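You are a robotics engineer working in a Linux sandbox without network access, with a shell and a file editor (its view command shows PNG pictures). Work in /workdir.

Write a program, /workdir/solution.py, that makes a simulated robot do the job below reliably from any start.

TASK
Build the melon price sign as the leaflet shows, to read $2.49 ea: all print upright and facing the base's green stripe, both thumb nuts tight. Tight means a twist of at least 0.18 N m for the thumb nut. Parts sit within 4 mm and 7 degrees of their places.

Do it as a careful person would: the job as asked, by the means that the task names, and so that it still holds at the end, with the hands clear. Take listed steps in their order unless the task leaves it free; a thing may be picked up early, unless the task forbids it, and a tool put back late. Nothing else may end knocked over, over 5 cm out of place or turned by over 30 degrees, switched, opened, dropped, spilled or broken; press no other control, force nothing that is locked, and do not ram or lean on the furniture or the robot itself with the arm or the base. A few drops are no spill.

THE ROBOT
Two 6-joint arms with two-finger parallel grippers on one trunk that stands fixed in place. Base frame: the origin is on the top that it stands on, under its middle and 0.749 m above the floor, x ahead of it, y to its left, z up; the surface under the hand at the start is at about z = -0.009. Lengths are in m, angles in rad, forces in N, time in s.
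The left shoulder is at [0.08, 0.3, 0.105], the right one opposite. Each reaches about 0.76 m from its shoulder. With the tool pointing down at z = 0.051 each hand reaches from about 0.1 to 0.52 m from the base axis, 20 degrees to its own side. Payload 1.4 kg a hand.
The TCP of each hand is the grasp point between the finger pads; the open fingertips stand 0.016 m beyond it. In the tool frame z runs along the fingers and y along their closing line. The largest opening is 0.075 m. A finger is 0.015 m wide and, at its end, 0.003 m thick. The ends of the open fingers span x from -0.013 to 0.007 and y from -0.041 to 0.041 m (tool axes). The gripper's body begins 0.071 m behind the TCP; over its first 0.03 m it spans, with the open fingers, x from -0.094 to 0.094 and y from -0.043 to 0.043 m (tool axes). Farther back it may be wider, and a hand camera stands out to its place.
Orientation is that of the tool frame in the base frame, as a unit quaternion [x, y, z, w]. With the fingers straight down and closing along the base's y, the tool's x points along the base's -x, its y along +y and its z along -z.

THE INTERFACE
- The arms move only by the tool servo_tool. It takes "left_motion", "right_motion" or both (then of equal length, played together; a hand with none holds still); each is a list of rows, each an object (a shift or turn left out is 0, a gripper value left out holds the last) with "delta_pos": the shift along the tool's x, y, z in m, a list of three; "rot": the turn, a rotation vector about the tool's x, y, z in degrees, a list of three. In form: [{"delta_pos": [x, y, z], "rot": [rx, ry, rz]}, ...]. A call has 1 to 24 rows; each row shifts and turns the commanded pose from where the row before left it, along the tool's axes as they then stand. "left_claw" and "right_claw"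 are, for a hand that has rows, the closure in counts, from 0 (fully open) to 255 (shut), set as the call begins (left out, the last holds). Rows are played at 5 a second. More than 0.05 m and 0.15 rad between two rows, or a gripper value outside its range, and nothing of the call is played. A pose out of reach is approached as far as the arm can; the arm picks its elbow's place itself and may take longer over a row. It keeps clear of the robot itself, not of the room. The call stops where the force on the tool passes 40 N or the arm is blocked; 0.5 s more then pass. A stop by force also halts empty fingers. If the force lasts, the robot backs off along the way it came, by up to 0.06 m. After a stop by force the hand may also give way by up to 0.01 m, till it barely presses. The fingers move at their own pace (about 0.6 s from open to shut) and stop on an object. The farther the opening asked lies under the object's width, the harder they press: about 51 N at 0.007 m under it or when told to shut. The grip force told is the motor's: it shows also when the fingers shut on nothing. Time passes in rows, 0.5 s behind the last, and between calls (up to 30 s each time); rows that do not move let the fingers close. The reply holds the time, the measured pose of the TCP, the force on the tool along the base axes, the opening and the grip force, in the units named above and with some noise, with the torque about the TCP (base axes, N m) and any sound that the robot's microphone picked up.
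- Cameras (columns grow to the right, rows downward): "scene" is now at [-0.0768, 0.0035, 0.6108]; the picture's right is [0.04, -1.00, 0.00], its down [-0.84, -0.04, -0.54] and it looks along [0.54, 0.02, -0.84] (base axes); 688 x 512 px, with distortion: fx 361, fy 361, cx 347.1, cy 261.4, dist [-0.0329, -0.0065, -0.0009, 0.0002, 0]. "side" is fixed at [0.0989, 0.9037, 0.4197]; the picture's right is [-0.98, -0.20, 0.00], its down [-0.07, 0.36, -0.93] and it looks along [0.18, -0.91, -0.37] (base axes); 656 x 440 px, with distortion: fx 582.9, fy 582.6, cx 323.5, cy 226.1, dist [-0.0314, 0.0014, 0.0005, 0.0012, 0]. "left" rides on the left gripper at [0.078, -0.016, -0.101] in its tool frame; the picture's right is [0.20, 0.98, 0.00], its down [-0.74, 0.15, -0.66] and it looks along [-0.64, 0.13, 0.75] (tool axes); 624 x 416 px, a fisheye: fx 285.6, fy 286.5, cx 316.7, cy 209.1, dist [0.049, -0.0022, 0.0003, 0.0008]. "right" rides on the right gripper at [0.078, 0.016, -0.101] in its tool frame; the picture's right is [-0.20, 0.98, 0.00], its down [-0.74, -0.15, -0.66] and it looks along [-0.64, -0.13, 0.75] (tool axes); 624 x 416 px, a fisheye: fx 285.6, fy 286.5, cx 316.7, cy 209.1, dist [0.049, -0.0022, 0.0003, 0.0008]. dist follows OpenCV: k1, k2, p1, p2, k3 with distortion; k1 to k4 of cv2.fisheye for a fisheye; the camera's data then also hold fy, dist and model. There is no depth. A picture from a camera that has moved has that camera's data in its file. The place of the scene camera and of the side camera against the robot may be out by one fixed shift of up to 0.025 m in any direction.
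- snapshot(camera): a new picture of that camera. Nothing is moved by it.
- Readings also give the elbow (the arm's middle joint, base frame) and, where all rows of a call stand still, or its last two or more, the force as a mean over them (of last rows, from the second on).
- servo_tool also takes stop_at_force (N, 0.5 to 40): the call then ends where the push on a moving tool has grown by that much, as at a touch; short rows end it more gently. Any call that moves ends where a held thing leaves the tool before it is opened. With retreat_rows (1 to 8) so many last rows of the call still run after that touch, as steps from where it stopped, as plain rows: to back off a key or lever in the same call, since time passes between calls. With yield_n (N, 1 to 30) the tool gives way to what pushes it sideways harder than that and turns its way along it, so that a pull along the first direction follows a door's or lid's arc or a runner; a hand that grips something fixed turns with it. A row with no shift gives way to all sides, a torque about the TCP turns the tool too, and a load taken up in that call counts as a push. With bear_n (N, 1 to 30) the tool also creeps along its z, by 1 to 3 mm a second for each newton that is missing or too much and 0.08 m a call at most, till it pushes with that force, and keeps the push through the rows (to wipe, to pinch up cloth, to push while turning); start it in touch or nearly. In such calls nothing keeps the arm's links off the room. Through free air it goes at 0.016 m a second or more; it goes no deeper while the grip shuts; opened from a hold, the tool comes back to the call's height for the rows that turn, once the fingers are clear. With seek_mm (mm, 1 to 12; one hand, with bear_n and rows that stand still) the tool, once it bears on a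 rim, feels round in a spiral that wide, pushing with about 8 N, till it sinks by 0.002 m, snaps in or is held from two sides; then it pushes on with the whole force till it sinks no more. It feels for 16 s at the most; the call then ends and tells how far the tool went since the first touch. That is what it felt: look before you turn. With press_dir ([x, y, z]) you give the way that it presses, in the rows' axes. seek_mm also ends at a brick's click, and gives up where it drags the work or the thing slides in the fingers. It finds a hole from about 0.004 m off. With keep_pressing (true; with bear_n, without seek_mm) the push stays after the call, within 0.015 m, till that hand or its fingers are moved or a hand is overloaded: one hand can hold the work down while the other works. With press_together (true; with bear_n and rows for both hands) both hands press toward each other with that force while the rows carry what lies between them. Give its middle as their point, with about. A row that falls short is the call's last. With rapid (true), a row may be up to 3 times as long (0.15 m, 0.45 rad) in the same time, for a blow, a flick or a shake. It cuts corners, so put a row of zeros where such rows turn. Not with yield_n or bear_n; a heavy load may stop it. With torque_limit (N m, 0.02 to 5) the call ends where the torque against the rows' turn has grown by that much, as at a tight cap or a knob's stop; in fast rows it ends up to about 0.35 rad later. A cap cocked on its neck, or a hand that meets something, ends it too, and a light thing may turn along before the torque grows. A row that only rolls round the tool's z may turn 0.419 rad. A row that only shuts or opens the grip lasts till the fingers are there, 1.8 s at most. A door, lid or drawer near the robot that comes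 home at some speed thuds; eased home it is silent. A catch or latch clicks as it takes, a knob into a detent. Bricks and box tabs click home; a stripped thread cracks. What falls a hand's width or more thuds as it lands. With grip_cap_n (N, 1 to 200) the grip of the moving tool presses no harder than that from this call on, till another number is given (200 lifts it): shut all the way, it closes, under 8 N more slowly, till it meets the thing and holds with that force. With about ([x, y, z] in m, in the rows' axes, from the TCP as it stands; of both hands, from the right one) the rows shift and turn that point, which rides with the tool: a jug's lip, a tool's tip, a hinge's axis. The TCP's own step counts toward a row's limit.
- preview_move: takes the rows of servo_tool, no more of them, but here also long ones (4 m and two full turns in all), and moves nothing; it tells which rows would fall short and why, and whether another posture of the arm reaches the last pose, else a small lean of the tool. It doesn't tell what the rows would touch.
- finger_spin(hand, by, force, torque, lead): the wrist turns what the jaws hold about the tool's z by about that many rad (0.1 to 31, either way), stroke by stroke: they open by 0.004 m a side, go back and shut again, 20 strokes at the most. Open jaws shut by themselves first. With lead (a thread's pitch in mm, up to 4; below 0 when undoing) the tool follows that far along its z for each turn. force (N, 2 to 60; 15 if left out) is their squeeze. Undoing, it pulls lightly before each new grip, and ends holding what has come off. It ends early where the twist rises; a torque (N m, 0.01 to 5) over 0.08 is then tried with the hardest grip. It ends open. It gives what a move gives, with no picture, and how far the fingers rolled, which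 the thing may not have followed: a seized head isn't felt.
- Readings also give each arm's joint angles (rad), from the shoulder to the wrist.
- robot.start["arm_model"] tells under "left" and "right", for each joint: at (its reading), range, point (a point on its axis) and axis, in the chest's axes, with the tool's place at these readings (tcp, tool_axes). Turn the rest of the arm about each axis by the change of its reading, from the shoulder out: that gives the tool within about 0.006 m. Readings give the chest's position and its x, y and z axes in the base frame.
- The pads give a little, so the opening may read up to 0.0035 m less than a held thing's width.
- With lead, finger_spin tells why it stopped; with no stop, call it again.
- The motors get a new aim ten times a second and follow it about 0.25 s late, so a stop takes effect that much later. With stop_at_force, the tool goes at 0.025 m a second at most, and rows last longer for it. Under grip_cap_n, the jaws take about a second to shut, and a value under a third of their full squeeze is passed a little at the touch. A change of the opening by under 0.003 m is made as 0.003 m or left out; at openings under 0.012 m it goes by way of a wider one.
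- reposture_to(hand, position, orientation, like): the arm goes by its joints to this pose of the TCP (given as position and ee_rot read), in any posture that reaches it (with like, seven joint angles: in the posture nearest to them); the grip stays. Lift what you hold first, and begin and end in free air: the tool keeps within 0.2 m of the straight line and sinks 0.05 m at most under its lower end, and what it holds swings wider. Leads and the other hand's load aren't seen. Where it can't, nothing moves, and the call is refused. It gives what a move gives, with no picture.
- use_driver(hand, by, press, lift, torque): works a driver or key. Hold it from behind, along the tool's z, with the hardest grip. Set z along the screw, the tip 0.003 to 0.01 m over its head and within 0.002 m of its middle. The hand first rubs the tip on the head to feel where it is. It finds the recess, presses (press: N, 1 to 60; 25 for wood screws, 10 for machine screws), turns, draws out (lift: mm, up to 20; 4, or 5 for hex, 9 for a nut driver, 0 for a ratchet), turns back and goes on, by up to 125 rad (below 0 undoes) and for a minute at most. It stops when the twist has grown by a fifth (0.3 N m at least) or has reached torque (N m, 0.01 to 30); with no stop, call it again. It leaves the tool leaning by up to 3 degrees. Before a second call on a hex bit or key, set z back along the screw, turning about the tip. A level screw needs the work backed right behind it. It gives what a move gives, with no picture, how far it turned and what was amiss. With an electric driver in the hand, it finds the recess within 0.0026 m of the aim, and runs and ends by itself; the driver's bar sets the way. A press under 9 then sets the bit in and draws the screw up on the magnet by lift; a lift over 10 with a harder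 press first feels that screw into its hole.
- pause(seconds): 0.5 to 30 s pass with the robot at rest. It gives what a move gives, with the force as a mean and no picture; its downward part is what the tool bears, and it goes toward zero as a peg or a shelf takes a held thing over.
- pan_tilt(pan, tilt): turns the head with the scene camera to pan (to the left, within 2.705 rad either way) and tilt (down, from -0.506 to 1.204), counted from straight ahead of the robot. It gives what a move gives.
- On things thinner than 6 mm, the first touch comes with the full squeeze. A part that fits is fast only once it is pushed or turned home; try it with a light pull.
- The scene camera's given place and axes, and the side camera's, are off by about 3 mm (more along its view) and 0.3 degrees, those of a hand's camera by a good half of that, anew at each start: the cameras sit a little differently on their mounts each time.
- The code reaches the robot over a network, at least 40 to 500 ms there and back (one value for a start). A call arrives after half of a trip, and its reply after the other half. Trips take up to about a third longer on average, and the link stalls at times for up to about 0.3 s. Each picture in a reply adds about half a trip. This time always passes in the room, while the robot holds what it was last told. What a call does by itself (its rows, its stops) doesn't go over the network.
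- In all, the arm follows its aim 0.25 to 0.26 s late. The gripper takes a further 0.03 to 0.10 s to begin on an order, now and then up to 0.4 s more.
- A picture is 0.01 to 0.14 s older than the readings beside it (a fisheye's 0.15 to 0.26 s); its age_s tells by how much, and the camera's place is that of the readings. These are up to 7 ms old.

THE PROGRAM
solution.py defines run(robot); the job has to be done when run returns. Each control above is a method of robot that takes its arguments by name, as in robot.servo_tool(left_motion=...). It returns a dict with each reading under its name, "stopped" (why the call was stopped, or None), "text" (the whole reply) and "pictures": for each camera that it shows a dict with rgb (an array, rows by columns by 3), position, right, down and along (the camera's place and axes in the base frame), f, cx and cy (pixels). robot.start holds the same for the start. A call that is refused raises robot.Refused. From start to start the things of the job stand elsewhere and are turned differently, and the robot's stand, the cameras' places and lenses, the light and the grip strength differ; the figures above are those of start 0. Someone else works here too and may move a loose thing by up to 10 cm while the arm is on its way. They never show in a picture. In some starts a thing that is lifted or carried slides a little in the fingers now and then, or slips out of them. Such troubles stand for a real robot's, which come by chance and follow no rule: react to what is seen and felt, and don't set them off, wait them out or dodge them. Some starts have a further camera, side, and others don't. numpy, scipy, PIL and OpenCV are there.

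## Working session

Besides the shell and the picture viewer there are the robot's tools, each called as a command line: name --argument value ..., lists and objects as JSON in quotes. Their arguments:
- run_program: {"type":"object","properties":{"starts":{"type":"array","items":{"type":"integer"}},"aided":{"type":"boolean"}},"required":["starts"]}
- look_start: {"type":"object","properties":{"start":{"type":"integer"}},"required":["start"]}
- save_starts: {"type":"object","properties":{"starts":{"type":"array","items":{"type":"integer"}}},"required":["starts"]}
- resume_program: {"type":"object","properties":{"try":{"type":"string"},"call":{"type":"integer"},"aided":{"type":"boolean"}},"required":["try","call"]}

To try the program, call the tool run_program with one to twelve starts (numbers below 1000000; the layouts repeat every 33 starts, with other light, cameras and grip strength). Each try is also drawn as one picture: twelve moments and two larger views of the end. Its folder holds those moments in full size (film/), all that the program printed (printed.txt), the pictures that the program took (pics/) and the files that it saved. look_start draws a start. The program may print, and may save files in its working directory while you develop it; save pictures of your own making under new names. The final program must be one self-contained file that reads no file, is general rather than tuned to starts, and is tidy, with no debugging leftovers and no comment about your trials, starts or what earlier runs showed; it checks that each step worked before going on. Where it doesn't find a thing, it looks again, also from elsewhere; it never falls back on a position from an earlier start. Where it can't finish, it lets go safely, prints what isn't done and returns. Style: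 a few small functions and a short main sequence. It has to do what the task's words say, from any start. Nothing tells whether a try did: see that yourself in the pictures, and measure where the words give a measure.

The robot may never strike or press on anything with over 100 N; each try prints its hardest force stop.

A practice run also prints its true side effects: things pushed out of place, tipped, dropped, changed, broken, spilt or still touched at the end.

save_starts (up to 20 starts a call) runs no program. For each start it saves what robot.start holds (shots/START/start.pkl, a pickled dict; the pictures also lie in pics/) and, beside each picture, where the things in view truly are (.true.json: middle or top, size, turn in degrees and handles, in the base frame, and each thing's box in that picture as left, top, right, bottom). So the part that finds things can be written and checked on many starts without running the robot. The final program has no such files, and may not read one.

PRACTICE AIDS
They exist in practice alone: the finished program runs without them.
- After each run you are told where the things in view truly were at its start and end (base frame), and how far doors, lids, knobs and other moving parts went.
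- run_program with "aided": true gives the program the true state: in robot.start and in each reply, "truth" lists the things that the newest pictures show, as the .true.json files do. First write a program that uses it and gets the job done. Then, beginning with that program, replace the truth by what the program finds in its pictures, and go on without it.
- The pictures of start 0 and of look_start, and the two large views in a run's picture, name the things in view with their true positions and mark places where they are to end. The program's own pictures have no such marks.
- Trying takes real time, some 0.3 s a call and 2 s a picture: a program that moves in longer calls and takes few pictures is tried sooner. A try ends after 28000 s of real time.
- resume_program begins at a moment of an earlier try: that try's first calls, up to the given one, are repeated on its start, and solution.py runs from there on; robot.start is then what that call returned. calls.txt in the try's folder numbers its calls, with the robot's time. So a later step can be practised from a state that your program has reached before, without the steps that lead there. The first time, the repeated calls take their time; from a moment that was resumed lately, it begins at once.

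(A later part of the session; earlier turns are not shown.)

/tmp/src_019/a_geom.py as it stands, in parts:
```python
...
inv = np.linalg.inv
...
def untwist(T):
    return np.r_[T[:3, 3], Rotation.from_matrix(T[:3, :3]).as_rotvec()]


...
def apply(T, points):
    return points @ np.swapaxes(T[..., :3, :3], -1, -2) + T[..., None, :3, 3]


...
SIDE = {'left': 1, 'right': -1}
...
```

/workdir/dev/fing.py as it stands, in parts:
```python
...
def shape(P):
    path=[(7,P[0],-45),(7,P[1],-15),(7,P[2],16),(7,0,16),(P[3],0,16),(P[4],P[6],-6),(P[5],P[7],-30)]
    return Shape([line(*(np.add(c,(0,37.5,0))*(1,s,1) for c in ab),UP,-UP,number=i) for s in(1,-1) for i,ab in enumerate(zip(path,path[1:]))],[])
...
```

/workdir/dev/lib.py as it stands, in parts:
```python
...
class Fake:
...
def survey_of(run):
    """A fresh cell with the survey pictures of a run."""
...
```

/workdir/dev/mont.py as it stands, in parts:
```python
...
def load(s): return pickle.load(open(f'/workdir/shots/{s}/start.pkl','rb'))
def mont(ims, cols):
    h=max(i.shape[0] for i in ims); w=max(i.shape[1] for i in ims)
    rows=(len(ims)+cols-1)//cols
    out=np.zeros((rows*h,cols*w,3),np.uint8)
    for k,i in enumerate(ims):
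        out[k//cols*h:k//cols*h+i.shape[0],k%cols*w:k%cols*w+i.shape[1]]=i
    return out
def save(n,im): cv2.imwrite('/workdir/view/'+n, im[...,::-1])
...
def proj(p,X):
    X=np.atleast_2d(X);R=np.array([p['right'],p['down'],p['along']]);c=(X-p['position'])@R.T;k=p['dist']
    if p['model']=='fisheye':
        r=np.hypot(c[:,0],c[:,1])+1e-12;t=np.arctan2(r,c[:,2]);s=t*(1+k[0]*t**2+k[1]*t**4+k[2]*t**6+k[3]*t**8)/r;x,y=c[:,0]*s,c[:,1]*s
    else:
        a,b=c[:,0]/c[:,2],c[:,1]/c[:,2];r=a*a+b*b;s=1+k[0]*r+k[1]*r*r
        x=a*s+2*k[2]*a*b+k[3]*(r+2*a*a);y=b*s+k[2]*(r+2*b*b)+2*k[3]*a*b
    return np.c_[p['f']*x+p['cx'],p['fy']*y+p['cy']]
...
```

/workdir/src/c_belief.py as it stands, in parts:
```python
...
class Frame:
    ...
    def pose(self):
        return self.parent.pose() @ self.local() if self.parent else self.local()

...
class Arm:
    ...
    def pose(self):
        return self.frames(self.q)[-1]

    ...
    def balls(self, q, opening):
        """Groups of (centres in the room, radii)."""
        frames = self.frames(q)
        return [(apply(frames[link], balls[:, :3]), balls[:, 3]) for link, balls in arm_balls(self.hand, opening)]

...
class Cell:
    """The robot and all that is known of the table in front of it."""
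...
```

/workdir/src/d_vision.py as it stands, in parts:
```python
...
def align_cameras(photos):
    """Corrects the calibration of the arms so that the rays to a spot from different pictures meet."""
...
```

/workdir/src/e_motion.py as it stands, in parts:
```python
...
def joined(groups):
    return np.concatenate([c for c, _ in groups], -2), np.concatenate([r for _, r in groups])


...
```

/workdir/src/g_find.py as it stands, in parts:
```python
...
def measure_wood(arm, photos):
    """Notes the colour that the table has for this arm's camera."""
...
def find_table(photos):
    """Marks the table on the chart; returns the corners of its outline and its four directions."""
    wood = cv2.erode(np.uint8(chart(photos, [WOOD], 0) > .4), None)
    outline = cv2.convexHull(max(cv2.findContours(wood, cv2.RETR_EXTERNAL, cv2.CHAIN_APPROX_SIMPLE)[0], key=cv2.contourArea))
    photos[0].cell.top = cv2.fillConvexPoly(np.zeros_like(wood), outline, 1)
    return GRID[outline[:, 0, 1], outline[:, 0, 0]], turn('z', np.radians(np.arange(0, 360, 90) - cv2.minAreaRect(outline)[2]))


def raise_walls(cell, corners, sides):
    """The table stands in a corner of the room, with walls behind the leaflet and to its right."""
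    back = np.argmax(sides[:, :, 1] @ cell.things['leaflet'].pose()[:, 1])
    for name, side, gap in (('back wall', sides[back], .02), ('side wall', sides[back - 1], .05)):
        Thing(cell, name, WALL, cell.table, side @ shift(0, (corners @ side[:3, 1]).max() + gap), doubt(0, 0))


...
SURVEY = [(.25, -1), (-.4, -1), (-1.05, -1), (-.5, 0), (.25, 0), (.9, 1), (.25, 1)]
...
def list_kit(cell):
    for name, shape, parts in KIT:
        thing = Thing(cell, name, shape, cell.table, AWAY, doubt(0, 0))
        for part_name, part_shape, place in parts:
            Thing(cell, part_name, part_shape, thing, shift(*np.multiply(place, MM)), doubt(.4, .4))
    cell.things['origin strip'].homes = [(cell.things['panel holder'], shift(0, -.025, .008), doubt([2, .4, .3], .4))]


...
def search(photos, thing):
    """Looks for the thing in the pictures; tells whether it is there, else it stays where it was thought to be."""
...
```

```bash
cd /workdir && ls shots | tr '\n' ' '; echo; ls runs | grep -E '^0(1[89]|2)' | sed 's/.*start//' | awk '{print $1%33}' | sort -n | uniq | tr '\n' ' '; cat dev/f1.py; cat dev/mont.py; cat src/d_vision.py
```

```text
0 1 10 11 12 13 14 15 16 17 18 19 2 20 21 22 23 24 25 26 27 28 29 3 30 31 32 33 34 35 36 37 38 39 4 5 6 7 8 9 
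1 2 3 4 5 6 7 8 9 10 11 12 13 14 15 16 17 18 19 20 21 22 23 from lib import *
import lib
_h=open('/workdir/dev/hooks.py').read();exec(_h[_h.index('def from_truth'):_h.index('def begin')])
np.set_printoptions(precision=0)
def one(r):
    L=[];lib.note=lambda *a:a[0]=='choose' and L.append(a[1][:2]+':%d'%a[3][0])
    cell,P,S=survey_of(r);t=time.time();align_cameras(P);[measure_wood(a,P) for a in cell.arms];o=find_table(P);list_kit(cell);[search(P,x) for x in list(cell.things.values()) if x.parent is cell.table];raise_walls(cell,*o)
    cell.robot.start['truth']=truth(int(r.split('start')[1])%33);c2=Cell(cell.robot);from_truth(c2);E=[(cell.things['base'].middle()-c2.things['base'].middle())[:2]*1000]
    for n,x in c2.things.items():
        d=untwist(inv(x.pose())@cell.things[n].pose());a=abs(np.degrees(d[5]));a=min(a,180-a) if x.shape in(BASE,BAR,STRIP) else a
        if x.shape is NUT: d=min((cell.things[k].middle()-x.middle() for k in('nut 1','nut 2')),key=norm);a=0
        if x.shape in(TILE,POST,STAR,MELON,PANEL): continue
        if norm(d[:3])>.012 or a>3 or getattr(x.parent,'name','')!=getattr(cell.things[n].parent,'name',''): E.append((n,d[:3]*1000,round(a)))
    if os.environ.get('SHOW'):
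        ims=[]
        for i in eval(os.environ['SHOW']):
            with P[i]: ims.append(overlay(P[i],1)[::-1,::-1])
        save('g.png',mont(ims,2))
    return '%s %ds %s wall %s ERR %s'%(r,time.time()-t,' '.join(L),np.r_[untwist(cell.things['back wall'].pose())[[0,5]]*[1000,57.3],cell.things['side wall'].pose()[1,3]*1000],E)
from multiprocessing import Pool
runs=[os.path.basename(r) for a in sys.argv[1:] for r in sorted(glob.glob('/workdir/runs/'+a))]
for s in Pool(2).imap(one,runs): print(s,flush=True)
import pickle, cv2, numpy as np, sys
def load(s): return pickle.load(open(f'/workdir/shots/{s}/start.pkl','rb'))
def mont(ims, cols):
    h=max(i.shape[0] for i in ims); w=max(i.shape[1] for i in ims)
    rows=(len(ims)+cols-1)//cols
    out=np.zeros((rows*h,cols*w,3),np.uint8)
    for k,i in enumerate(ims):
        out[k//cols*h:k//cols*h+i.shape[0],k%cols*w:k%cols*w+i.shape[1]]=i
    return out
def save(n,im): cv2.imwrite('/workdir/view/'+n, im[...,::-1])
import json,glob
def truth(s):
    out=[]
    for f in sorted(glob.glob(f'/workdir/shots/{s}/pics/*.true.json')):
        for t in json.load(open(f))['things']:
            if not any(o['name']==t['name'] and np.allclose(o['centre'],t['centre'],atol=2e-3) for o in out): out.append(t)
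    return out
def proj(p,X):
    X=np.atleast_2d(X);R=np.array([p['right'],p['down'],p['along']]);c=(X-p['position'])@R.T;k=p['dist']
    if p['model']=='fisheye':
        r=np.hypot(c[:,0],c[:,1])+1e-12;t=np.arctan2(r,c[:,2]);s=t*(1+k[0]*t**2+k[1]*t**4+k[2]*t**6+k[3]*t**8)/r;x,y=c[:,0]*s,c[:,1]*s
    else:
        a,b=c[:,0]/c[:,2],c[:,1]/c[:,2];r=a*a+b*b;s=1+k[0]*r+k[1]*r*r
        x=a*s+2*k[2]*a*b+k[3]*(r+2*a*a);y=b*s+k[2]*(r+2*b*b)+2*k[3]*a*b
    return np.c_[p['f']*x+p['cx'],p['fy']*y+p['cy']]
def crop(im,x,y,w=120,k=5,g=.6):
    c=cv2.getRectSubPix(im,(w,w),(int(x)-.5,int(y)-.5));c=(255*(c/255.)**g).astype(np.uint8)
    return cv2.resize(c,None,fx=k,fy=k,interpolation=cv2.INTER_CUBIC)


# ---------------------------------------------------------------- measuring with edges

def camera_pose(picture):
    T = shift(*picture['position'])
    T[:3, :3] = Rotation.from_matrix(np.transpose([picture[k] for k in ('right', 'down', 'along')])).as_matrix()
    return T


def hidden(eye, points, thing, own):
    """Which points the thing hides from the eye; own marks those that lie on the thing itself."""
    found = np.zeros(len(points), bool)
    for T, half in thing.solids():
        origin, rays = (eye - T[:3, 3]) @ T[:3, :3], (points - eye) @ T[:3, :3] + 1e-12
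        a, b = (-half + 2e-4 - origin) / rays, (half - 2e-4 - origin) / rays
        enter, leave = np.minimum(a, b).max(1), np.maximum(a, b).min(1)
        found |= (0 < enter) & (enter < leave) & (np.where(own, leave, enter) < 1)
    return found


class View:
    """What a hand's camera is expected to show from where it is now."""

    def __init__(self, arm):
        self.arm, self.cell = arm, arm.cell
        self.data = arm.cell.robot.start['pictures'][arm.hand]
        self.postures = [(other.q, other.bend) for other in self.cell.arms]
        self.covers, self.eye = list(self.robot_covers()), arm.camera.pose()[:3, 3]

    def __enter__(self):
        """Within a with block the arms count as standing where they stood for this view."""
        now = [(other.q, other.bend) for other in self.cell.arms]
        for other, (other.q, other.bend) in zip(self.cell.arms, self.postures):
            other.wobble(1)
        self.postures = now
        return self

    def __exit__(self, *error):
        self.__enter__()

    def project(self, points):
        """Pixels of points given in the camera's frame."""
        zoom, dx, dy = self.cell.belief.mean[self.arm.lens]
        r = np.hypot(points[..., 0], points[..., 1]) + 1e-12
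        angle = np.arctan2(r, points[..., 2])
        scale = self.data['f'] * (1 + zoom) * angle * np.polyval([*self.data['dist'][::-1], 1], angle ** 2) / r
        return points[..., :2] * scale[..., None] + [self.data['cx'] + dx, self.data['cy'] + dy]

    def rays(self, pixels):
        """Directions in the camera's frame in which the pixels look."""
        offsets, table = (pixels - [self.data['cx'], self.data['cy']]) / self.data['f'], np.linspace(0, 1.4, 100)
        r = norm(offsets, axis=1) + 1e-9
        angle = np.interp(r, table * np.polyval([*self.data['dist'][::-1], 1], table ** 2), table)
        return np.c_[offsets * (np.sin(angle) / r)[:, None], np.cos(angle)]

    def robot_covers(self):
        """For the lens rim and each piece of the robot: the pixels it covers, and its bounding planes on the near side."""
        rim = np.ones(self.data['rgb'].shape[:2], np.uint8)
        cv2.circle(rim, (round(self.data['cx']), round(self.data['cy'])), round(1.14 * self.data['f']), 0, -1)
        rim[[0, -1]] = rim[:, [0, -1]] = 1
        yield rim, np.zeros((0, 3)), np.zeros(0)
        for arm in self.cell.arms:
            frames = inv(self.arm.camera.pose()) @ arm.frames(arm.q)
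            for link, balls in arm_balls(arm.hand, arm.opening):
                points = apply(frames[link], (balls[:, None, :3] + balls[:, None, 3:] * SPHERE).reshape(-1, 3))
                normals = SPHERE @ frames[link][:3, :3].T
                bounds = (points @ normals.T).max(0)
                points = points[points[:, 2] > np.maximum(.3 * norm(points, axis=1), .035)]
                if len(points) > 2:
                    hull = cv2.convexHull(self.project(points).round().astype(np.int32))
                    cover = cv2.polylines(cv2.fillConvexPoly(np.zeros_like(rim), hull, 1), [hull], True, 1, 4)
                    yield cover, normals[bounds < 0], bounds[bounds < 0] + .006 * (arm is self.arm and arm.opening < .008)

    def pixels(self, points):
        """Pixels of points of the room, and whether the robot leaves them in sight."""
        local = apply(inv(self.arm.camera.pose()), points)
        pixels, seen = self.project(local), np.ones(local.shape[:-1], bool)
        index = np.clip(pixels, 0, np.array(self.data['rgb'].shape[1::-1]) - 1).astype(int)
        for cover, normals, bounds in self.covers:
            covered = seen & (cover[index[..., 1], index[..., 0]] > 0)
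            seen[covered] = (local[covered] @ normals.T > bounds - .001).any(1)
        return pixels, seen

    def in_sight(self, thing, points):
        """Pixels of points given in the thing's frame, and whether nothing but the thing itself hides them."""
        points = apply(thing.pose(), points)
        pixels, seen = self.pixels(points)
        for other in self.cell.things.values():
            seen &= (other is thing) | ~hidden(self.eye, points.reshape(-1, 3), other, False).reshape(seen.shape)
        return pixels, seen

    def edges(self, things):
        """Visible edge samples: pixel, normal, kind, edge number, owner, pixel shift per uncertain number."""
        camera, camera_sway, found = self.arm.camera.pose(), self.arm.camera.sway(), []
        to_camera, eye = inv(camera), camera[:3, 3]
        for owner, thing in enumerate(things):
            T, edges = thing.pose(), thing.shape.edges
            points = apply(T, edges[:, :3])
            facing = (edges[:, 6:12].reshape(-1, 2, 3) @ ((eye - points) @ T[:3, :3])[..., None])[..., 0] > 0
            pixels, keep = self.pixels(points)
            keep &= facing.any(1) & ~(facing.all(1) & (edges[:, 12] == ROUND))
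            for part in self.cell.load_of(thing)[1:]:
                keep &= (edges[:, 12] != HOLE) | (np.abs(apply(inv(part.pose()), points)) > part.shape.size / [2, 2, 1] + .003).any(1)
            along = self.project(apply(to_camera @ T, edges[:, :3] + edges[:, 3:6])) - pixels
            length = norm(along, axis=1) + 1e-9
            grain = np.hypot(1, .08 / norm(points - eye, axis=1))
            keep &= np.diff(np.floor(np.cumsum(np.minimum(length / grain / (2 if thing.parent in self.cell.arms else 3.5), 1) * keep)), prepend=0) > 0
            points, pixels, normals = points[keep], pixels[keep], (along[:, ::-1] * [-1, 1] * (grain / length)[:, None])[keep]
            nudged = self.project(apply(to_camera, points[:, None] + 1e-5 * np.eye(3))) - pixels[:, None]
            slope = (nudged @ normals[..., None])[..., 0] / 1e-5
            H = np.c_[slope, np.cross(points, slope)] @ (thing.sway() - camera_sway)
            H[:, self.arm.lens] = np.c_[((pixels - [self.data['cx'], self.data['cy']]) * normals).sum(1), normals]
            found.append(np.c_[points, pixels, normals, edges[keep, 12:], np.full(len(H), owner), H / grain[keep, None] ** 2])
        found = np.vstack(found)
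        for thing in self.cell.things.values():
            if len(found):
                found = found[~hidden(eye, found[:, :3], thing, thing in things and found[:, 9] == things.index(thing))]
        return found[:, 3:5], found[:, 5:7], *found[:, 7:10].T.astype(int), found[:, 10:]


SPHERE = np.array([p / norm(p) for p in itertools.product((-1, 0, 1), repeat=3) if any(p)])


def best_fit(A, offsets, weights, starts, widths):
    """Soft matching of predicted edges to candidate offsets from many starts; returns the best."""
    for width in widths:
        pull = weights * np.exp(-.5 * ((offsets - (starts @ A.T)[..., None]) / width) ** 2)
        total = pull.sum(2) + .15
        trust, target = 1 - .15 / total, (pull * offsets).sum(2) / total
        stiffness = max(2 * width, 1) ** 2 * np.eye(A.shape[1]) + (A.T * trust[:, None]) @ A
        starts = np.linalg.solve(stiffness, (target @ A)[..., None])[..., 0]
    best = np.argmax(np.log(total).sum(1) - (starts ** 2).sum(1))
    return starts[best], trust[best], target[best] / (trust[best] + 1e-9)


class Photo(View):
    """A new picture of a hand's camera."""

    def __init__(self, arm):
        arm.cell.read(arm.cell.robot.pause(seconds=.5))
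        super().__init__(arm)
        self.rgb = arm.cell.robot.snapshot(camera=arm.hand)['pictures'][arm.hand]['rgb']
        self.light = cv2.GaussianBlur(255 * (self.rgb.astype(np.float32) / 255) ** 2.2, (0, 0), .6)
        self.expected, self.found, self.surprise = collections.Counter(), collections.Counter(), 0

    def colours(self, thing, points):
        """Colours at rows of points of the thing, and whether these are in sight."""
        pixels, seen = self.in_sight(thing, points)
        return log_colours(sample(cv2.GaussianBlur(self.rgb, (3, 3), .7), pixels)) - self.arm.wood, seen

    def contrasts(self, pixels, normals, kinds, reach):
        """Offsets and weights of the strongest steps in colour along each normal."""
        steps = np.arange(-reach - 1.5, reach + 1.6, .5)
        lines = pixels[:, None] + steps[:, None] * normals[:, None]
        side = normals[:, None, ::-1] * [1, -1]
        colour = np.mean([cv2.remap(self.light, (lines + k * side).astype(np.float32), None, cv2.INTER_LINEAR,
                                    borderMode=cv2.BORDER_REPLICATE) for k in range(-2, 3)], 0)
        change = colour[:, 2:] - colour[:, :-2]
        size = np.sqrt((change ** 2).mean(2)) * ((kinds[:, None] != HOLE) | (change.sum(2) > 0))
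        a, b, c = size[:, :-2], size[:, 1:-1], size[:, 2:]
        strength = ((b > a) & (b >= c)) * b / np.sqrt(colour[:, 2:-2].mean(2) + 20)
        offsets = steps[2:-2] + np.clip(.25 * (a - c) / np.minimum(a - 2 * b + c, -1e-6), -1, 1)
        best = np.arange(len(pixels))[:, None], np.argsort(-strength, 1)[:, :6 if reach > 5 else 2]
        return offsets[best], strength[best] ** 3 / (strength[best] ** 3 + .027)

    def match(self, things, least=.55):
        """Fits the edges of things to the picture; the belief keeps the fit if enough of them are there."""
        belief = self.cell.belief
        pixels, normals, kinds, numbers, owners, H = self.edges(things)
        if len(H) < 10:
            return 0
        prior, root = belief.mean, belief.root()
        widest = min(36, 3 * np.percentile(norm(H @ root, axis=1), 90) + 3)
        z = np.zeros(len(prior))
        for stage, reach in enumerate([r for r in (widest, widest / 4, widest / 10) if r > 2.5] + [2]):
            if stage:
                belief.mean = prior + root @ z
                pixels, normals, kinds, numbers, owners, H = self.edges(things)
                belief.mean = prior
                if len(H) < 10:
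                    return 0
            A = H @ root
            offsets, weights = self.contrasts(pixels, normals, kinds, reach)
            offsets += (A @ z)[:, None]
            some = slice(None, None, 1 + len(A) // 250 * (reach > 4))
            power, modes = (part[..., -24:] for part in np.linalg.eigh(A.T @ A / len(A)))
            scatter = self.cell.random.normal(size=(80 if reach > 10 else 25 if reach > 4 else 1, 24))
            scatter[0] = 0
            starts = z @ modes + scatter / np.sqrt(1 + bool(stage) * np.abs(power) * (4 / reach) ** 2)
            widths = np.geomspace(max(reach / 4.5, .8), max(reach / 24, .7), 8 if reach > 4 else 4)
            fit, trust, target = best_fit(A[some] @ modes, offsets[some], weights[some], starts, widths)
            z = modes @ fit
        worth = 1 / np.sqrt(3 + np.bincount(numbers)[numbers])
        for owner, thing in enumerate(things):
            self.expected[thing], self.found[thing] = worth @ (owners == owner), worth @ ((owners == owner) & (trust > .5))
        share, self.surprise = np.average(trust > .5, weights=worth), z @ z
        if share > least:
            weight = trust / (.2 + .06 * np.bincount(numbers, trust)[numbers])
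            spread = inv(np.eye(len(z)) + A.T * weight @ A)
            belief.mean, belief.cov = prior + root @ spread @ (A.T * weight @ target), root @ spread @ root.T
        return share

    def share(self, thing):
        return self.found[thing] / max(self.expected[thing], 3)

    def lacks(self, thing):
        found, expected = (sum(counts[part] for part in self.cell.load_of(thing)) for counts in (self.found, self.expected))
        return expected > 8 and found < .4 * expected

    def match_loosely(self, thing, things, noise):
        """Like match, but lets the thing have moved by the noise where that explains clearly more edges."""
        belief, outcomes = self.cell.belief, []
        prior = belief.mean, belief.cov
        for loose in (False, True):
            belief.mean, belief.cov = prior
            thing.loosen(noise * loose)
            share = self.match(things)
            count = sum(self.expected[t] for t in things)
            missing = (1 - share) * count + loose * (.07 * count + 1.5) + .3 * self.surprise
            if not loose or (share > .6 and count > .7 * outcomes[0][1]):
                outcomes.append((missing, count, belief.mean, belief.cov, self.expected.copy(), self.found.copy()))
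            if share > .88 or count < 8:
                break
        _, _, belief.mean, belief.cov, self.expected, self.found = min(outcomes, key=lambda outcome: outcome[0])
        if len(outcomes) > 1 and outcomes[1][0] < outcomes[0][0]:
            note('   moved', thing.name, np.array([o[:2] for o in outcomes]).ravel(), 1000 * (belief.mean - prior[0])[thing.at])

    def match_ends(self, thing):
        """Slides the strip along itself onto its lime colour; edges tell little about that."""
        (length, depth, height), belief = thing.shape.size, self.cell.belief
        x, shifts, eye = np.arange(-170, 171) * MM, np.arange(-45, 46) * MM, apply(inv(thing.pose()), self.eye)[0]
        colours, seen = self.colours(thing, np.stack(np.broadcast_arrays(x, [[-MM], [0], [MM]], height / 2), -1))
        overhang = np.abs(x - eye[0]) / max(abs(2 * eye[1] / depth), abs(2 * eye[2] / height - 1), 1)
        votes = seen.all(0) * np.clip(limeness(colours).max(0) / .12 - 1.8, -1, 1)
        scores = (np.abs(x - shifts[:, None]) < length / 2 + overhang) @ votes - .2 * np.abs(shifts) / MM
        if scores.max() > max(scores[45] + 2, 35) and self.share(thing) > .55:
            note('   ends', thing.name, shifts[np.argmax(scores)] * 1000, scores.max(), scores[45])
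            thing.loosen(doubt([2, 0, 0], 0))
            belief.mean[thing.at[0]] += shifts[np.argmax(scores)]
            self.match([thing])

    def match_all(self):
        roots = [thing for thing in self.cell.things.values() if thing.root() is thing]
        sizes = {thing: len(self.edges(self.cell.load_of(thing))[0]) for thing in roots}
        for thing in sorted(filter(sizes.get, roots), key=sizes.get, reverse=True):
            if thing.parent in self.cell.arms:
                self.match_loosely(thing, [thing], thing.slide(3, 4))
            else:
                thing.loosen(thing.drift(.2, .03))
                self.match_loosely(thing, self.cell.load_of(thing), thing.drift(4, 2, askew=thing.fallen))
            for part in self.cell.load_of(thing)[1:]:
                if part.shape in (POST, BAR) and self.expected[part] > 8 and self.share(part) < .7:
                    self.match_loosely(part, [part], 5 * part.play())
        return self


def look(arm, sought=None):
    """Takes a picture and corrects the belief with all known things that it shows; searches wider for a sought one."""
    photo = Photo(arm).match_all()
    if sought and sought.root() is not sought and photo.share(sought) < .7:
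        photo.match_loosely(sought, [sought], 2 * sought.play())
    if sought and photo.lacks(sought) and sought.root().parent is arm.cell.table:
        photo.match_loosely(sought.root(), arm.cell.load_of(sought.root()), sought.root().drift(12, 3))
    if sought and sought.shape is STRIP:
        photo.match_ends(sought)
    return photo


def common_spots(photos):
    """Spots seen in two pictures: the numbers of both pictures and the two rays."""
    sift, matcher, spots, pairs = cv2.SIFT_create(1200, contrastThreshold=.02), cv2.BFMatcher(), [], []
    for photo in photos:
        keys, looks = sift.detectAndCompute(photo.rgb, 1 - np.max([cover for cover, *_ in photo.covers], 0))
        spots.append((photo.rays(np.reshape([key.pt for key in keys], (-1, 2))), looks))
    for (i, (rays, looks)), (j, (other_rays, other_looks)) in itertools.combinations(enumerate(spots), 2):
        if min(len(rays), len(other_rays)) > 2:
            forth, back = ({a.queryIdx: a.trainIdx for a, b in matcher.knnMatch(*two, 2) if a.distance < .72 * b.distance}
                           for two in ((looks, other_looks), (other_looks, looks)))
            found = [np.r_[i, j, rays[a], other_rays[b]] for a, b in forth.items()
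                     if back.get(b) == a and rays[a] @ other_rays[b] < .9999]
            pairs += found[::1 + len(found) // 40]
    pairs = np.reshape(pairs, (-1, 8))
    return pairs[:, :2].T.astype(int), np.array([pairs[:, 2:5], pairs[:, 5:]])


def align_cameras(photos):
    """Corrects the calibration of the arms so that the rays to a spot from different pictures meet."""
    belief, (numbers, rays) = photos[0].cell.belief, common_spots(photos)
    prior, root = belief.mean, belief.root()
    z = np.zeros(len(prior))
    for width in np.geomspace(.08, .005, 16):
        poses, sways = [], []
        for photo in photos:
            with photo:
                poses.append(photo.arm.camera.pose())
                sways.append(photo.arm.camera.sway() @ root)
        poses, sways = np.array(poses)[numbers], np.array(sways)[numbers]
        (a, b), eyes = (poses[..., :3, :3] @ rays[..., None])[..., 0], poses[..., :3, 3]
        moments = np.cross(eyes, [a, b])
        scale = norm(np.cross(eyes[1] - eyes[0], [a, b]), axis=(0, 2))
        miss = (a * moments[1] + b * moments[0]).sum(1) / scale
        slope = np.c_[np.cross(b, a), np.cross(moments[1], a) + np.cross(b, moments[0])] / scale[:, None]
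        A = (slope[:, None] @ (sways[1] - sways[0]))[:, 0]
        weight = 1e4 / (1 + (miss / width) ** 4)
        spread = inv(np.eye(len(z)) + A.T * weight @ A)
        z = spread @ (A.T * weight @ (A @ z - miss))
        belief.mean = prior + root @ z
    belief.cov = root @ spread @ root.T
```

```bash
cd /workdir/dev && cat > w1.py <<'E'
from lib import *
from mont import proj
ims=[]
for s in range(33):
    st=load(s);p=st['pictures']['scene']
    G=np.moveaxis(np.mgrid[1.0:-.2:-.0075,1.0:-1.0:-.0075,-.009:0:1],0,-1)[:,:,0]
    u=proj(p,G.reshape(-1,3)).reshape(*G.shape[:2],2)
    im=cv2.remap(p['rgb'],u.astype(np.float32),None,cv2.INTER_LINEAR)
    cell=Cell(Fake(s))
    for a in cell.arms:
        sd=SIDE[a.hand]
        for pan,roll in [(.9,1)]:
            c,r=joined(a.balls(np.array([sd*pan,-.3,1.45,1.48,-.15*sd*roll,1.57*sd*roll]),.075))
            for x,k in zip(c,r): cv2.circle(im,(int((1-x[1])/.0075),int((1-x[0])/.0075)),int(k/.0075),(255,0,255),1)
    cv2.putText(im,str(s),(3,15),0,.5,(0,255,0),2);ims.append(im)
save('g.png',mont(ims,6))
E
python w1.py
```

```text
(no output)
```

View /workdir/view/g.png

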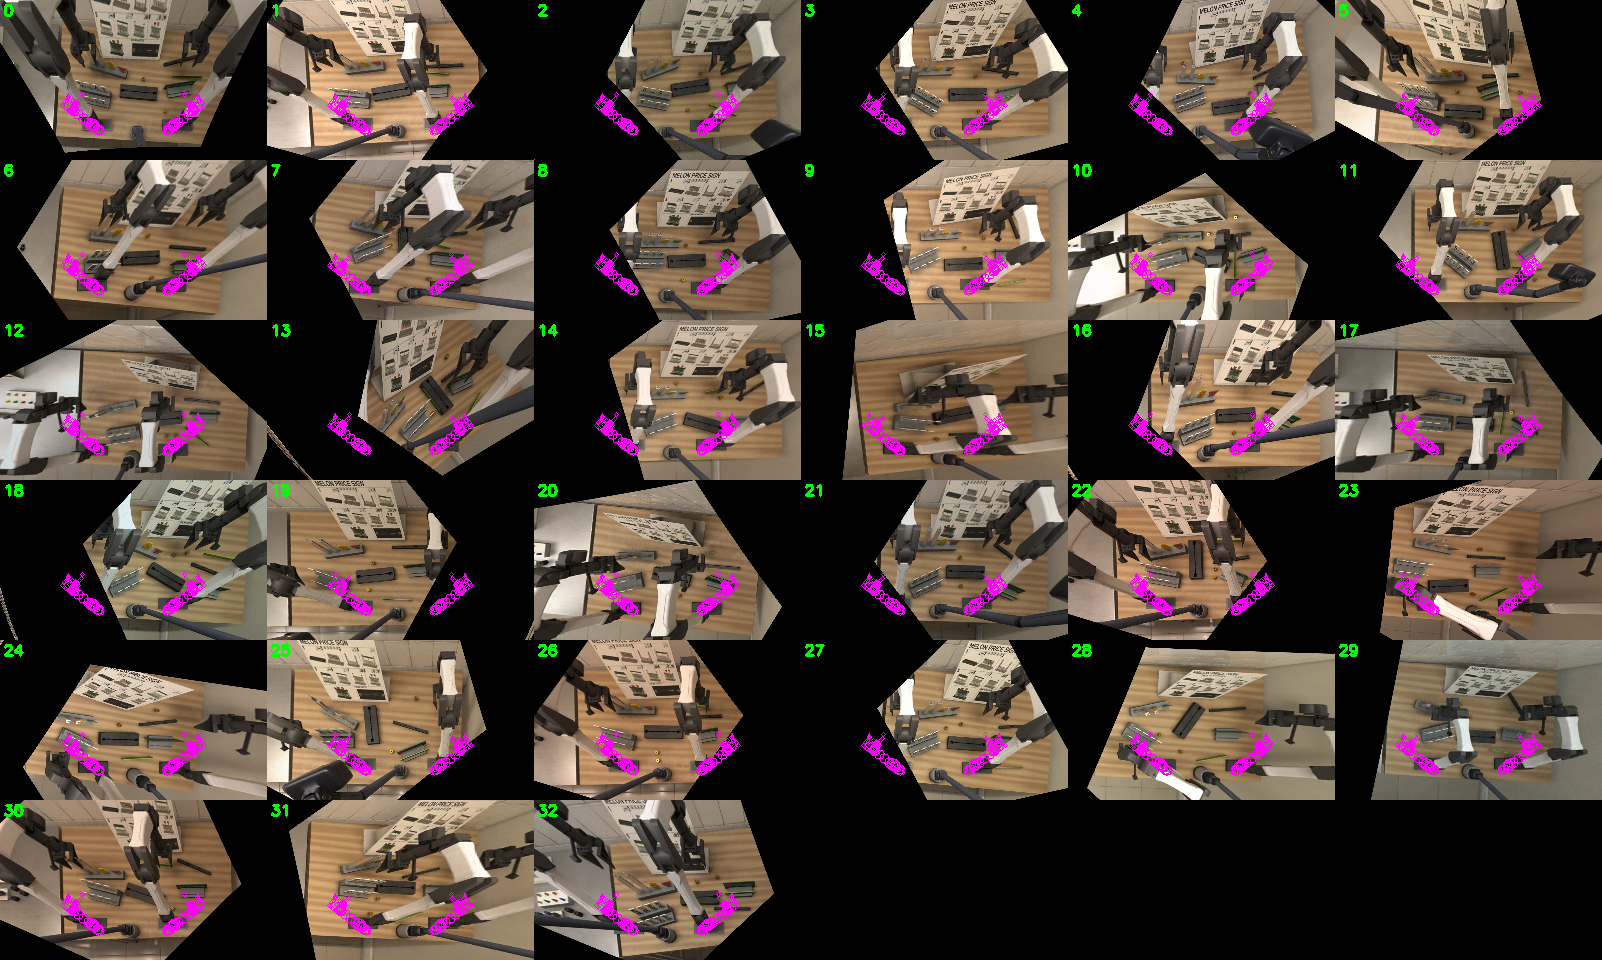

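```bash
cd /workdir/dev && cat > w2.py <<'E'
from lib import *
np.set_printoptions(precision=3)
for r in ['024_start118','024_start122','024_start121','024_start104']:
    cell,P,S=survey_of(r);align_cameras(P);[measure_wood(a,P) for a in cell.arms];o=find_table(P);list_kit(cell);print(search(P,cell.things['leaflet']));raise_walls(cell,*o)
    W=cell.things['side wall'].pose();print(r,untwist(W)[[0,1,5]])
    a=cell.arms[1];sd=-1
    for pan,roll in SURVEY+[(0,-1),(0,0),(0,1),(.1,1),(-.1,-1)]:
        c,rr=joined(a.balls(np.array([sd*pan,-.3,1.45,1.48,-.15*sd*roll,1.57*sd*roll]),.075))
        print('  ',pan,roll,'ymin %.3f'%(c[:,1]-rr).min(),'wall gap %.3f'%(-apply(inv(W),c)[:,1]-rr).min(),end='')
    print()
E
python w2.py; grep -n "WALL" ../src/b_shapes.py; cat ../src/b_shapes.py | sed -n 95,150p
```

```text
True
024_start118 [ 0.006 -0.538 -3.131]
   0.25 -1 ymin -0.501 wall gap 0.035   -0.4 -1 ymin -0.376 wall gap 0.159   -1.05 -1 ymin -0.399 wall gap 0.138   -0.5 0 ymin -0.375 wall gap 0.162   0.25 0 ymin -0.433 wall gap 0.102   0.9 1 ymin -0.551 wall gap -0.016   0.25 1 ymin -0.408 wall gap 0.127   0 -1 ymin -0.459 wall gap 0.076   0 0 ymin -0.369 wall gap 0.166   0 1 ymin -0.353 wall gap 0.184   0.1 1 ymin -0.373 wall gap 0.162   -0.1 -1 ymin -0.440 wall gap 0.095
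True
024_start122 [-0.035 -0.501  3.071]
   0.25 -1 ymin -0.505 wall gap 0.012   -0.4 -1 ymin -0.377 wall gap 0.130   -1.05 -1 ymin -0.403 wall gap 0.101   -0.5 0 ymin -0.379 wall gap 0.124   0.25 0 ymin -0.435 wall gap 0.088   0.9 1 ymin -0.555 wall gap -0.038   0.25 1 ymin -0.410 wall gap 0.112   0 -1 ymin -0.462 wall gap 0.057   0 0 ymin -0.373 wall gap 0.147   0 1 ymin -0.353 wall gap 0.155   0.1 1 ymin -0.374 wall gap 0.148   -0.1 -1 ymin -0.442 wall gap 0.078
True
024_start121 [ 0.023 -0.687 -3.108]
   0.25 -1 ymin -0.500 wall gap 0.181   -0.4 -1 ymin -0.375 wall gap 0.303   -1.05 -1 ymin -0.393 wall gap 0.294   -0.5 0 ymin -0.369 wall gap 0.318   0.25 0 ymin -0.432 wall gap 0.246   0.9 1 ymin -0.549 wall gap 0.132   0.25 1 ymin -0.407 wall gap 0.271   0 -1 ymin -0.458 wall gap 0.221   0 0 ymin -0.369 wall gap 0.310   0 1 ymin -0.352 wall gap 0.330   0.1 1 ymin -0.371 wall gap 0.306   -0.1 -1 ymin -0.439 wall gap 0.240
True
024_start104 [-0.049 -0.643  3.065]
   0.25 -1 ymin -0.500 wall gap 0.161   -0.4 -1 ymin -0.371 wall gap 0.279   -1.05 -1 ymin -0.393 wall gap 0.255   -0.5 0 ymin -0.373 wall gap 0.273   0.25 0 ymin -0.429 wall gap 0.239   0.9 1 ymin -0.549 wall gap 0.113   0.25 1 ymin -0.405 wall gap 0.263   0 -1 ymin -0.457 wall gap 0.207   0 0 ymin -0.369 wall gap 0.296   0 1 ymin -0.352 wall gap 0.298   0.1 1 ymin -0.369 wall gap 0.297   -0.1 -1 ymin -0.437 wall gap 0.228
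150:WALL = Shape([line((0, 0, 0), (1, 0, 0), -UP, -UP)], [box(3000, 100, 0, 1000, 0, 50)])

    def __init__(self, edges, boxes):
        self.edges, self.boxes = np.vstack(edges), np.array(boxes)
        self.size = np.ptp(self.edges[:, :3], axis=0)
        cells = np.unique(np.round(self.edges[:, :3] / .012), axis=0, return_index=True)[1]
        self.points = self.edges[cells, :3]


def block(w, d, h, holes=()):
    return Shape([prism(rect(w, d), 0, h)] + [hole(outline, h) for outline in holes], [box(w, d, 0, h)])


def plate(w, d, h, lead_in):
    return Shape([loft([(rect(w - 4, d / 2), 0), (rect(w, d), lead_in), (rect(w, d), h)])], [box(w, d, 0, h)])


def post_shape():
    def grooved(half):
        return [(-12, -9), (12, -9), (12, -half), (5, -half), (5, half), (12, half), (12, 9), (-12, 9)]

    lower = loft([(rect(19, 13), 0), (rect(24, 18), 4), (rect(24, 18), 76.5)])
    stud = [(arc(r, STUD, 0, range(0, 360, 30)), z) for r, z in ((3, 143), (3, 165.5), (2, 167))]
    return Shape([lower[lower[:, 2] < .0764], loft(stud, ROUND, foot=False),
                  loft([(grooved(2.65), 76.5), (grooved(2.65), 139), (grooved(4.6), 143)], foot=False)],
                 [box(24, 18, 0, 76.5), box(17, 18, 0, 143, -3.5), box(5.5, 5.5, 143, 167, STUD)]
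                 + [box(24, d, 0, h, 0, s * (9 - d / 2)) for s in (-1, 1) for d, h in ((6.3, 139), (4.4, 143))])


def star_outline():
    rays = [arc(24 if angle % 30 else 28, 0, 39.5, [angle])[0] for angle in range(-60, 241, 15)]
    return [(-12, 0), (12, 0)] + rays


FINGER_OUTLINE = np.array([(7, 59.2, -45), (7, 46.4, -15), (7, 40, 16), (7, 37.5, 16), (-4.9, 37.5, 16),
                           (-23.8, 37.8, -6), (-45.7, 39.5, -30)])
OPEN_FINGERS = Shape([line(a * [1, s, 1], b * [1, s, 1], UP, -UP)
                      for a, b in zip(FINGER_OUTLINE, FINGER_OUTLINE[1:]) for s in (1, -1)], [])
STUD = -3
BASE = block(274, 90, 24, [rect(38.6, 6.7, 41 * i) for i in range(-2, 3)] + [rect(25.2, 19.5, x) for x in (-116, 116)])
TILE = plate(37, 5, 68, 3)
POST = post_shape()
STRIP = plate(220.4, 4, 18, 2)
PANEL = plate(220.4, 4, 47, 2)
BAR = block(268, 20, 12, [outline for s in (-1, 1) for outline in (arc(4.2, 119 * s), rect(25.2, 5.2, 45 * s))])
NUT = Shape([loft([(arc(12.7), 5), (arc(12.2), 15)], ROUND), hole(arc(3.5, 0, 0, range(0, 360, 30)), 15)],
            [box(24, 24, 5, 15), box(10, 10, 0, 5)])
MELON = Shape([cutout([(-12, 0), (12, 0)] + arc(32, 0, 44, np.r_[-68:1:17, 180:249:17]))],
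              [box(64, 4, 18, 44), box(24, 4, 0, 18)])
STAR = Shape([cutout(star_outline())], [box(54, 4, 15, 67), box(24, 4, 0, 15)])
TILE_HOLDER = Shape([prism(rect(220, 110), 0, 17.7), prism(rect(220, 41, 0, 34.5), 17.7, 50, foot=False)],
                    [box(220, 110, 0, 17.7), box(220, 41, 0, 50, 0, 34.5)])
POST_HOLDER = block(280, 60, 24)
PANEL_HOLDER = block(170, 90, 14)
LEAFLET = Shape([moved(prism(rect(420, 315, 0, 157.5), -1, 0), turn('x', 1.))],
                [box(420, 200 - y, 0, 1.56 * y + 45, 0, 100 + y / 2) for y in range(0, 160, 30)])
WALL = Shape([line((0, 0, 0), (1, 0, 0), -UP, -UP)], [box(3000, 100, 0, 1000, 0, 50)])
```

```bash
cd /workdir && cat dev/m3.py dev/m4.py mk.sh && cat > solution.py <<'E'
def run(robot):
    print({k: v for k, v in robot.start.items() if k.startswith('right') or k in ('stopped', 'text')})
E
```

```text
_run = run
def run(robot):
    pickle.dump(dict(robot.start), open('start.pkl', 'wb')); _init = Cell.__init__
    def init(s, r): _init(s, r); s.last = r.start; CELL[:] = [s]
    Cell.__init__ = init; _run(Spy(robot))
def run(robot):
    cell = resume(robot, '019_start107', 193); job = [j for j in jobs_of(cell.things) if j.part.name == 'origin strip'][0]
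    GRIP_SPOTS[STRIP] = [(-101, 7, 0), (101, 7, 0)]
    (arm, grasp, width), *rest = plan(cell, job)
    def show(tag):
        r = cell.robot.snapshot(camera='right'); t = [t for t in r['truth'] if t['name'] in ('origin strip',)]
        print(tag, (arm.pose() @ PAD)[:3, 3] * 1000, [(np.array(x['centre']) * 1000) for x in t], arm.opening, (inv(job.part.local()) @ PAD)[:3, 3] * 1000)
    try:
        pick(arm, job.part, grasp, width, job.lean); show('up')
        park_both(cell); look(arm); show('park')
    except Setback as e: print(e); show('x')
cat /workdir/src/*.py /workdir/dev/hooks.py /workdir/dev/$1.py > /workdir/solution.py
```

resume_program --try "024_start122" --call 44

```text
start 122: the program ran to its end; ended at 71 s after 0 calls; force stops 0; side effects: none; picture: runs/025_start122/film.png
truly, at the start (base frame, m): sign base middle [0.199, 0.191, 0.003], turned -87.0 degrees; nine tile middle [0.306, 0.557, 0.031], turned -98.0 degrees; dollar tile middle [0.298, 0.504, 0.031], turned -98.0 degrees; two tile middle [0.283, 0.397, 0.031], turned -98.0 degrees; each tile middle [0.368, 0.494, 0.063], turned -98.0 degrees; four tile middle [0.36, 0.441, 0.063], turned -98.0 degrees; grooved post middle [0.506, 0.399, 0.079], turned -102.0 degrees; grooved post middle [0.494, 0.341, 0.079], turned -102.0 degrees; origin strip middle [0.136, -0.147, 0.0], turned 115.0 degrees; name panel middle [0.333, -0.098, 0.018], turned -91.0 degrees; cross bar middle [0.407, -0.092, -0.003], turned -93.0 degrees; melon topper middle [0.463, 0.192, 0.028], turned -102.0 degrees; star topper middle [0.48, 0.272, 0.039], turned -102.0 degrees; thumb nut middle [0.138, 0.001, -0.002], turned 22.0 degrees; thumb nut middle [0.466, -0.045, -0.002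], turned -31.0 degrees; five tile middle [0.375, 0.548, 0.063], turned -98.0 degrees
truly, at the end (base frame, m): sign base middle [0.199, 0.191, 0.003], turned -87.0 degrees; nine tile middle [0.306, 0.557, 0.031], turned -98.0 degrees; dollar tile middle [0.298, 0.504, 0.031], turned -98.0 degrees; two tile middle [0.283, 0.397, 0.031], turned -98.0 degrees; each tile middle [0.368, 0.494, 0.063], turned -98.0 degrees; four tile middle [0.36, 0.441, 0.063], turned -98.0 degrees; grooved post middle [0.506, 0.399, 0.079], turned -102.0 degrees; grooved post middle [0.494, 0.341, 0.079], turned -102.0 degrees; origin strip middle [0.136, -0.147, 0.0], turned 115.0 degrees; name panel middle [0.333, -0.098, 0.018], turned -91.0 degrees; cross bar middle [0.407, -0.092, -0.003], turned -93.0 degrees; melon topper middle [0.463, 0.192, 0.028], turned -102.0 degrees; star topper middle [0.48, 0.272, 0.039], turned -102.0 degrees; thumb nut middle [0.138, 0.001, -0.002], turned 22.0 degrees; thumb nut middle [0.466, -0.045, -0.002], turned -31.0 degrees; three tile middle [0.353, 0.387, 0.063], turned -98.0 degrees
{'stopped': None, 'text': "time: 70.5\nleft_position: [0.2506, 0.2561, 0.3653]\nleft_ee_rot: [-0.646, 0.652, -0.283, 0.279]\nleft_contact_force: [0.8, -0.1, -0.7]\nleft_wrist_torque: [-0.01, -0.01, -0.02]\nleft_grip_width: 0.0749\nleft_finger_force: 0.2\nleft_joint angles: [-0.021, -0.599, 0.0, 1.45, 1.473, 1.55, 1.553]\nleft_elbow: [-0.069, 0.2971, 0.323]\nright_position: [0.2881, -0.4156, 0.3222]\nright_ee_rot: [0.861, 0.42, 0.219, 0.187]\nright_contact_force: [9.3, 12.7, 2.5]\nright_wrist_torque: [-0.97, 0.65, 0.38]\nright_grip_width: 0.0749\nright_finger_force: 0.1\nright_joint angles: [-0.84, -0.305, 0.0, 1.433, 1.51, 1.262, 1.475]\nright_elbow: [0.0199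, -0.256, 0.357]\nright joints allow a turn about the tool's z of: [0.349, -1.222]\nchest position: [-0.0, 0.0001, 0.1051]\nchest axes: [[1.0, 0.0, -0.0001], [0.0, 1.0, -0.0002], [0.0001, 0.0002, 1.0]]", 'right_position': [0.2881, -0.4156, 0.3222], 'right_ee_rot': [0.861, 0.42, 0.219, 0.187], 'right_contact_force': [9.3, 12.7, 2.5], 'right_wrist_torque': [-0.97, 0.65, 0.38], 'right_grip_width': 0.0749, 'right_finger_force': 0.1, 'right_joint angles': [-0.84, -0.305, 0.0, 1.433, 1.51, 1.262, 1.475], 'right_elbow': [0.0199, -0.256, 0.357], "right joints allow a turn about the tool's z of": [0.349, -1.222]}
```

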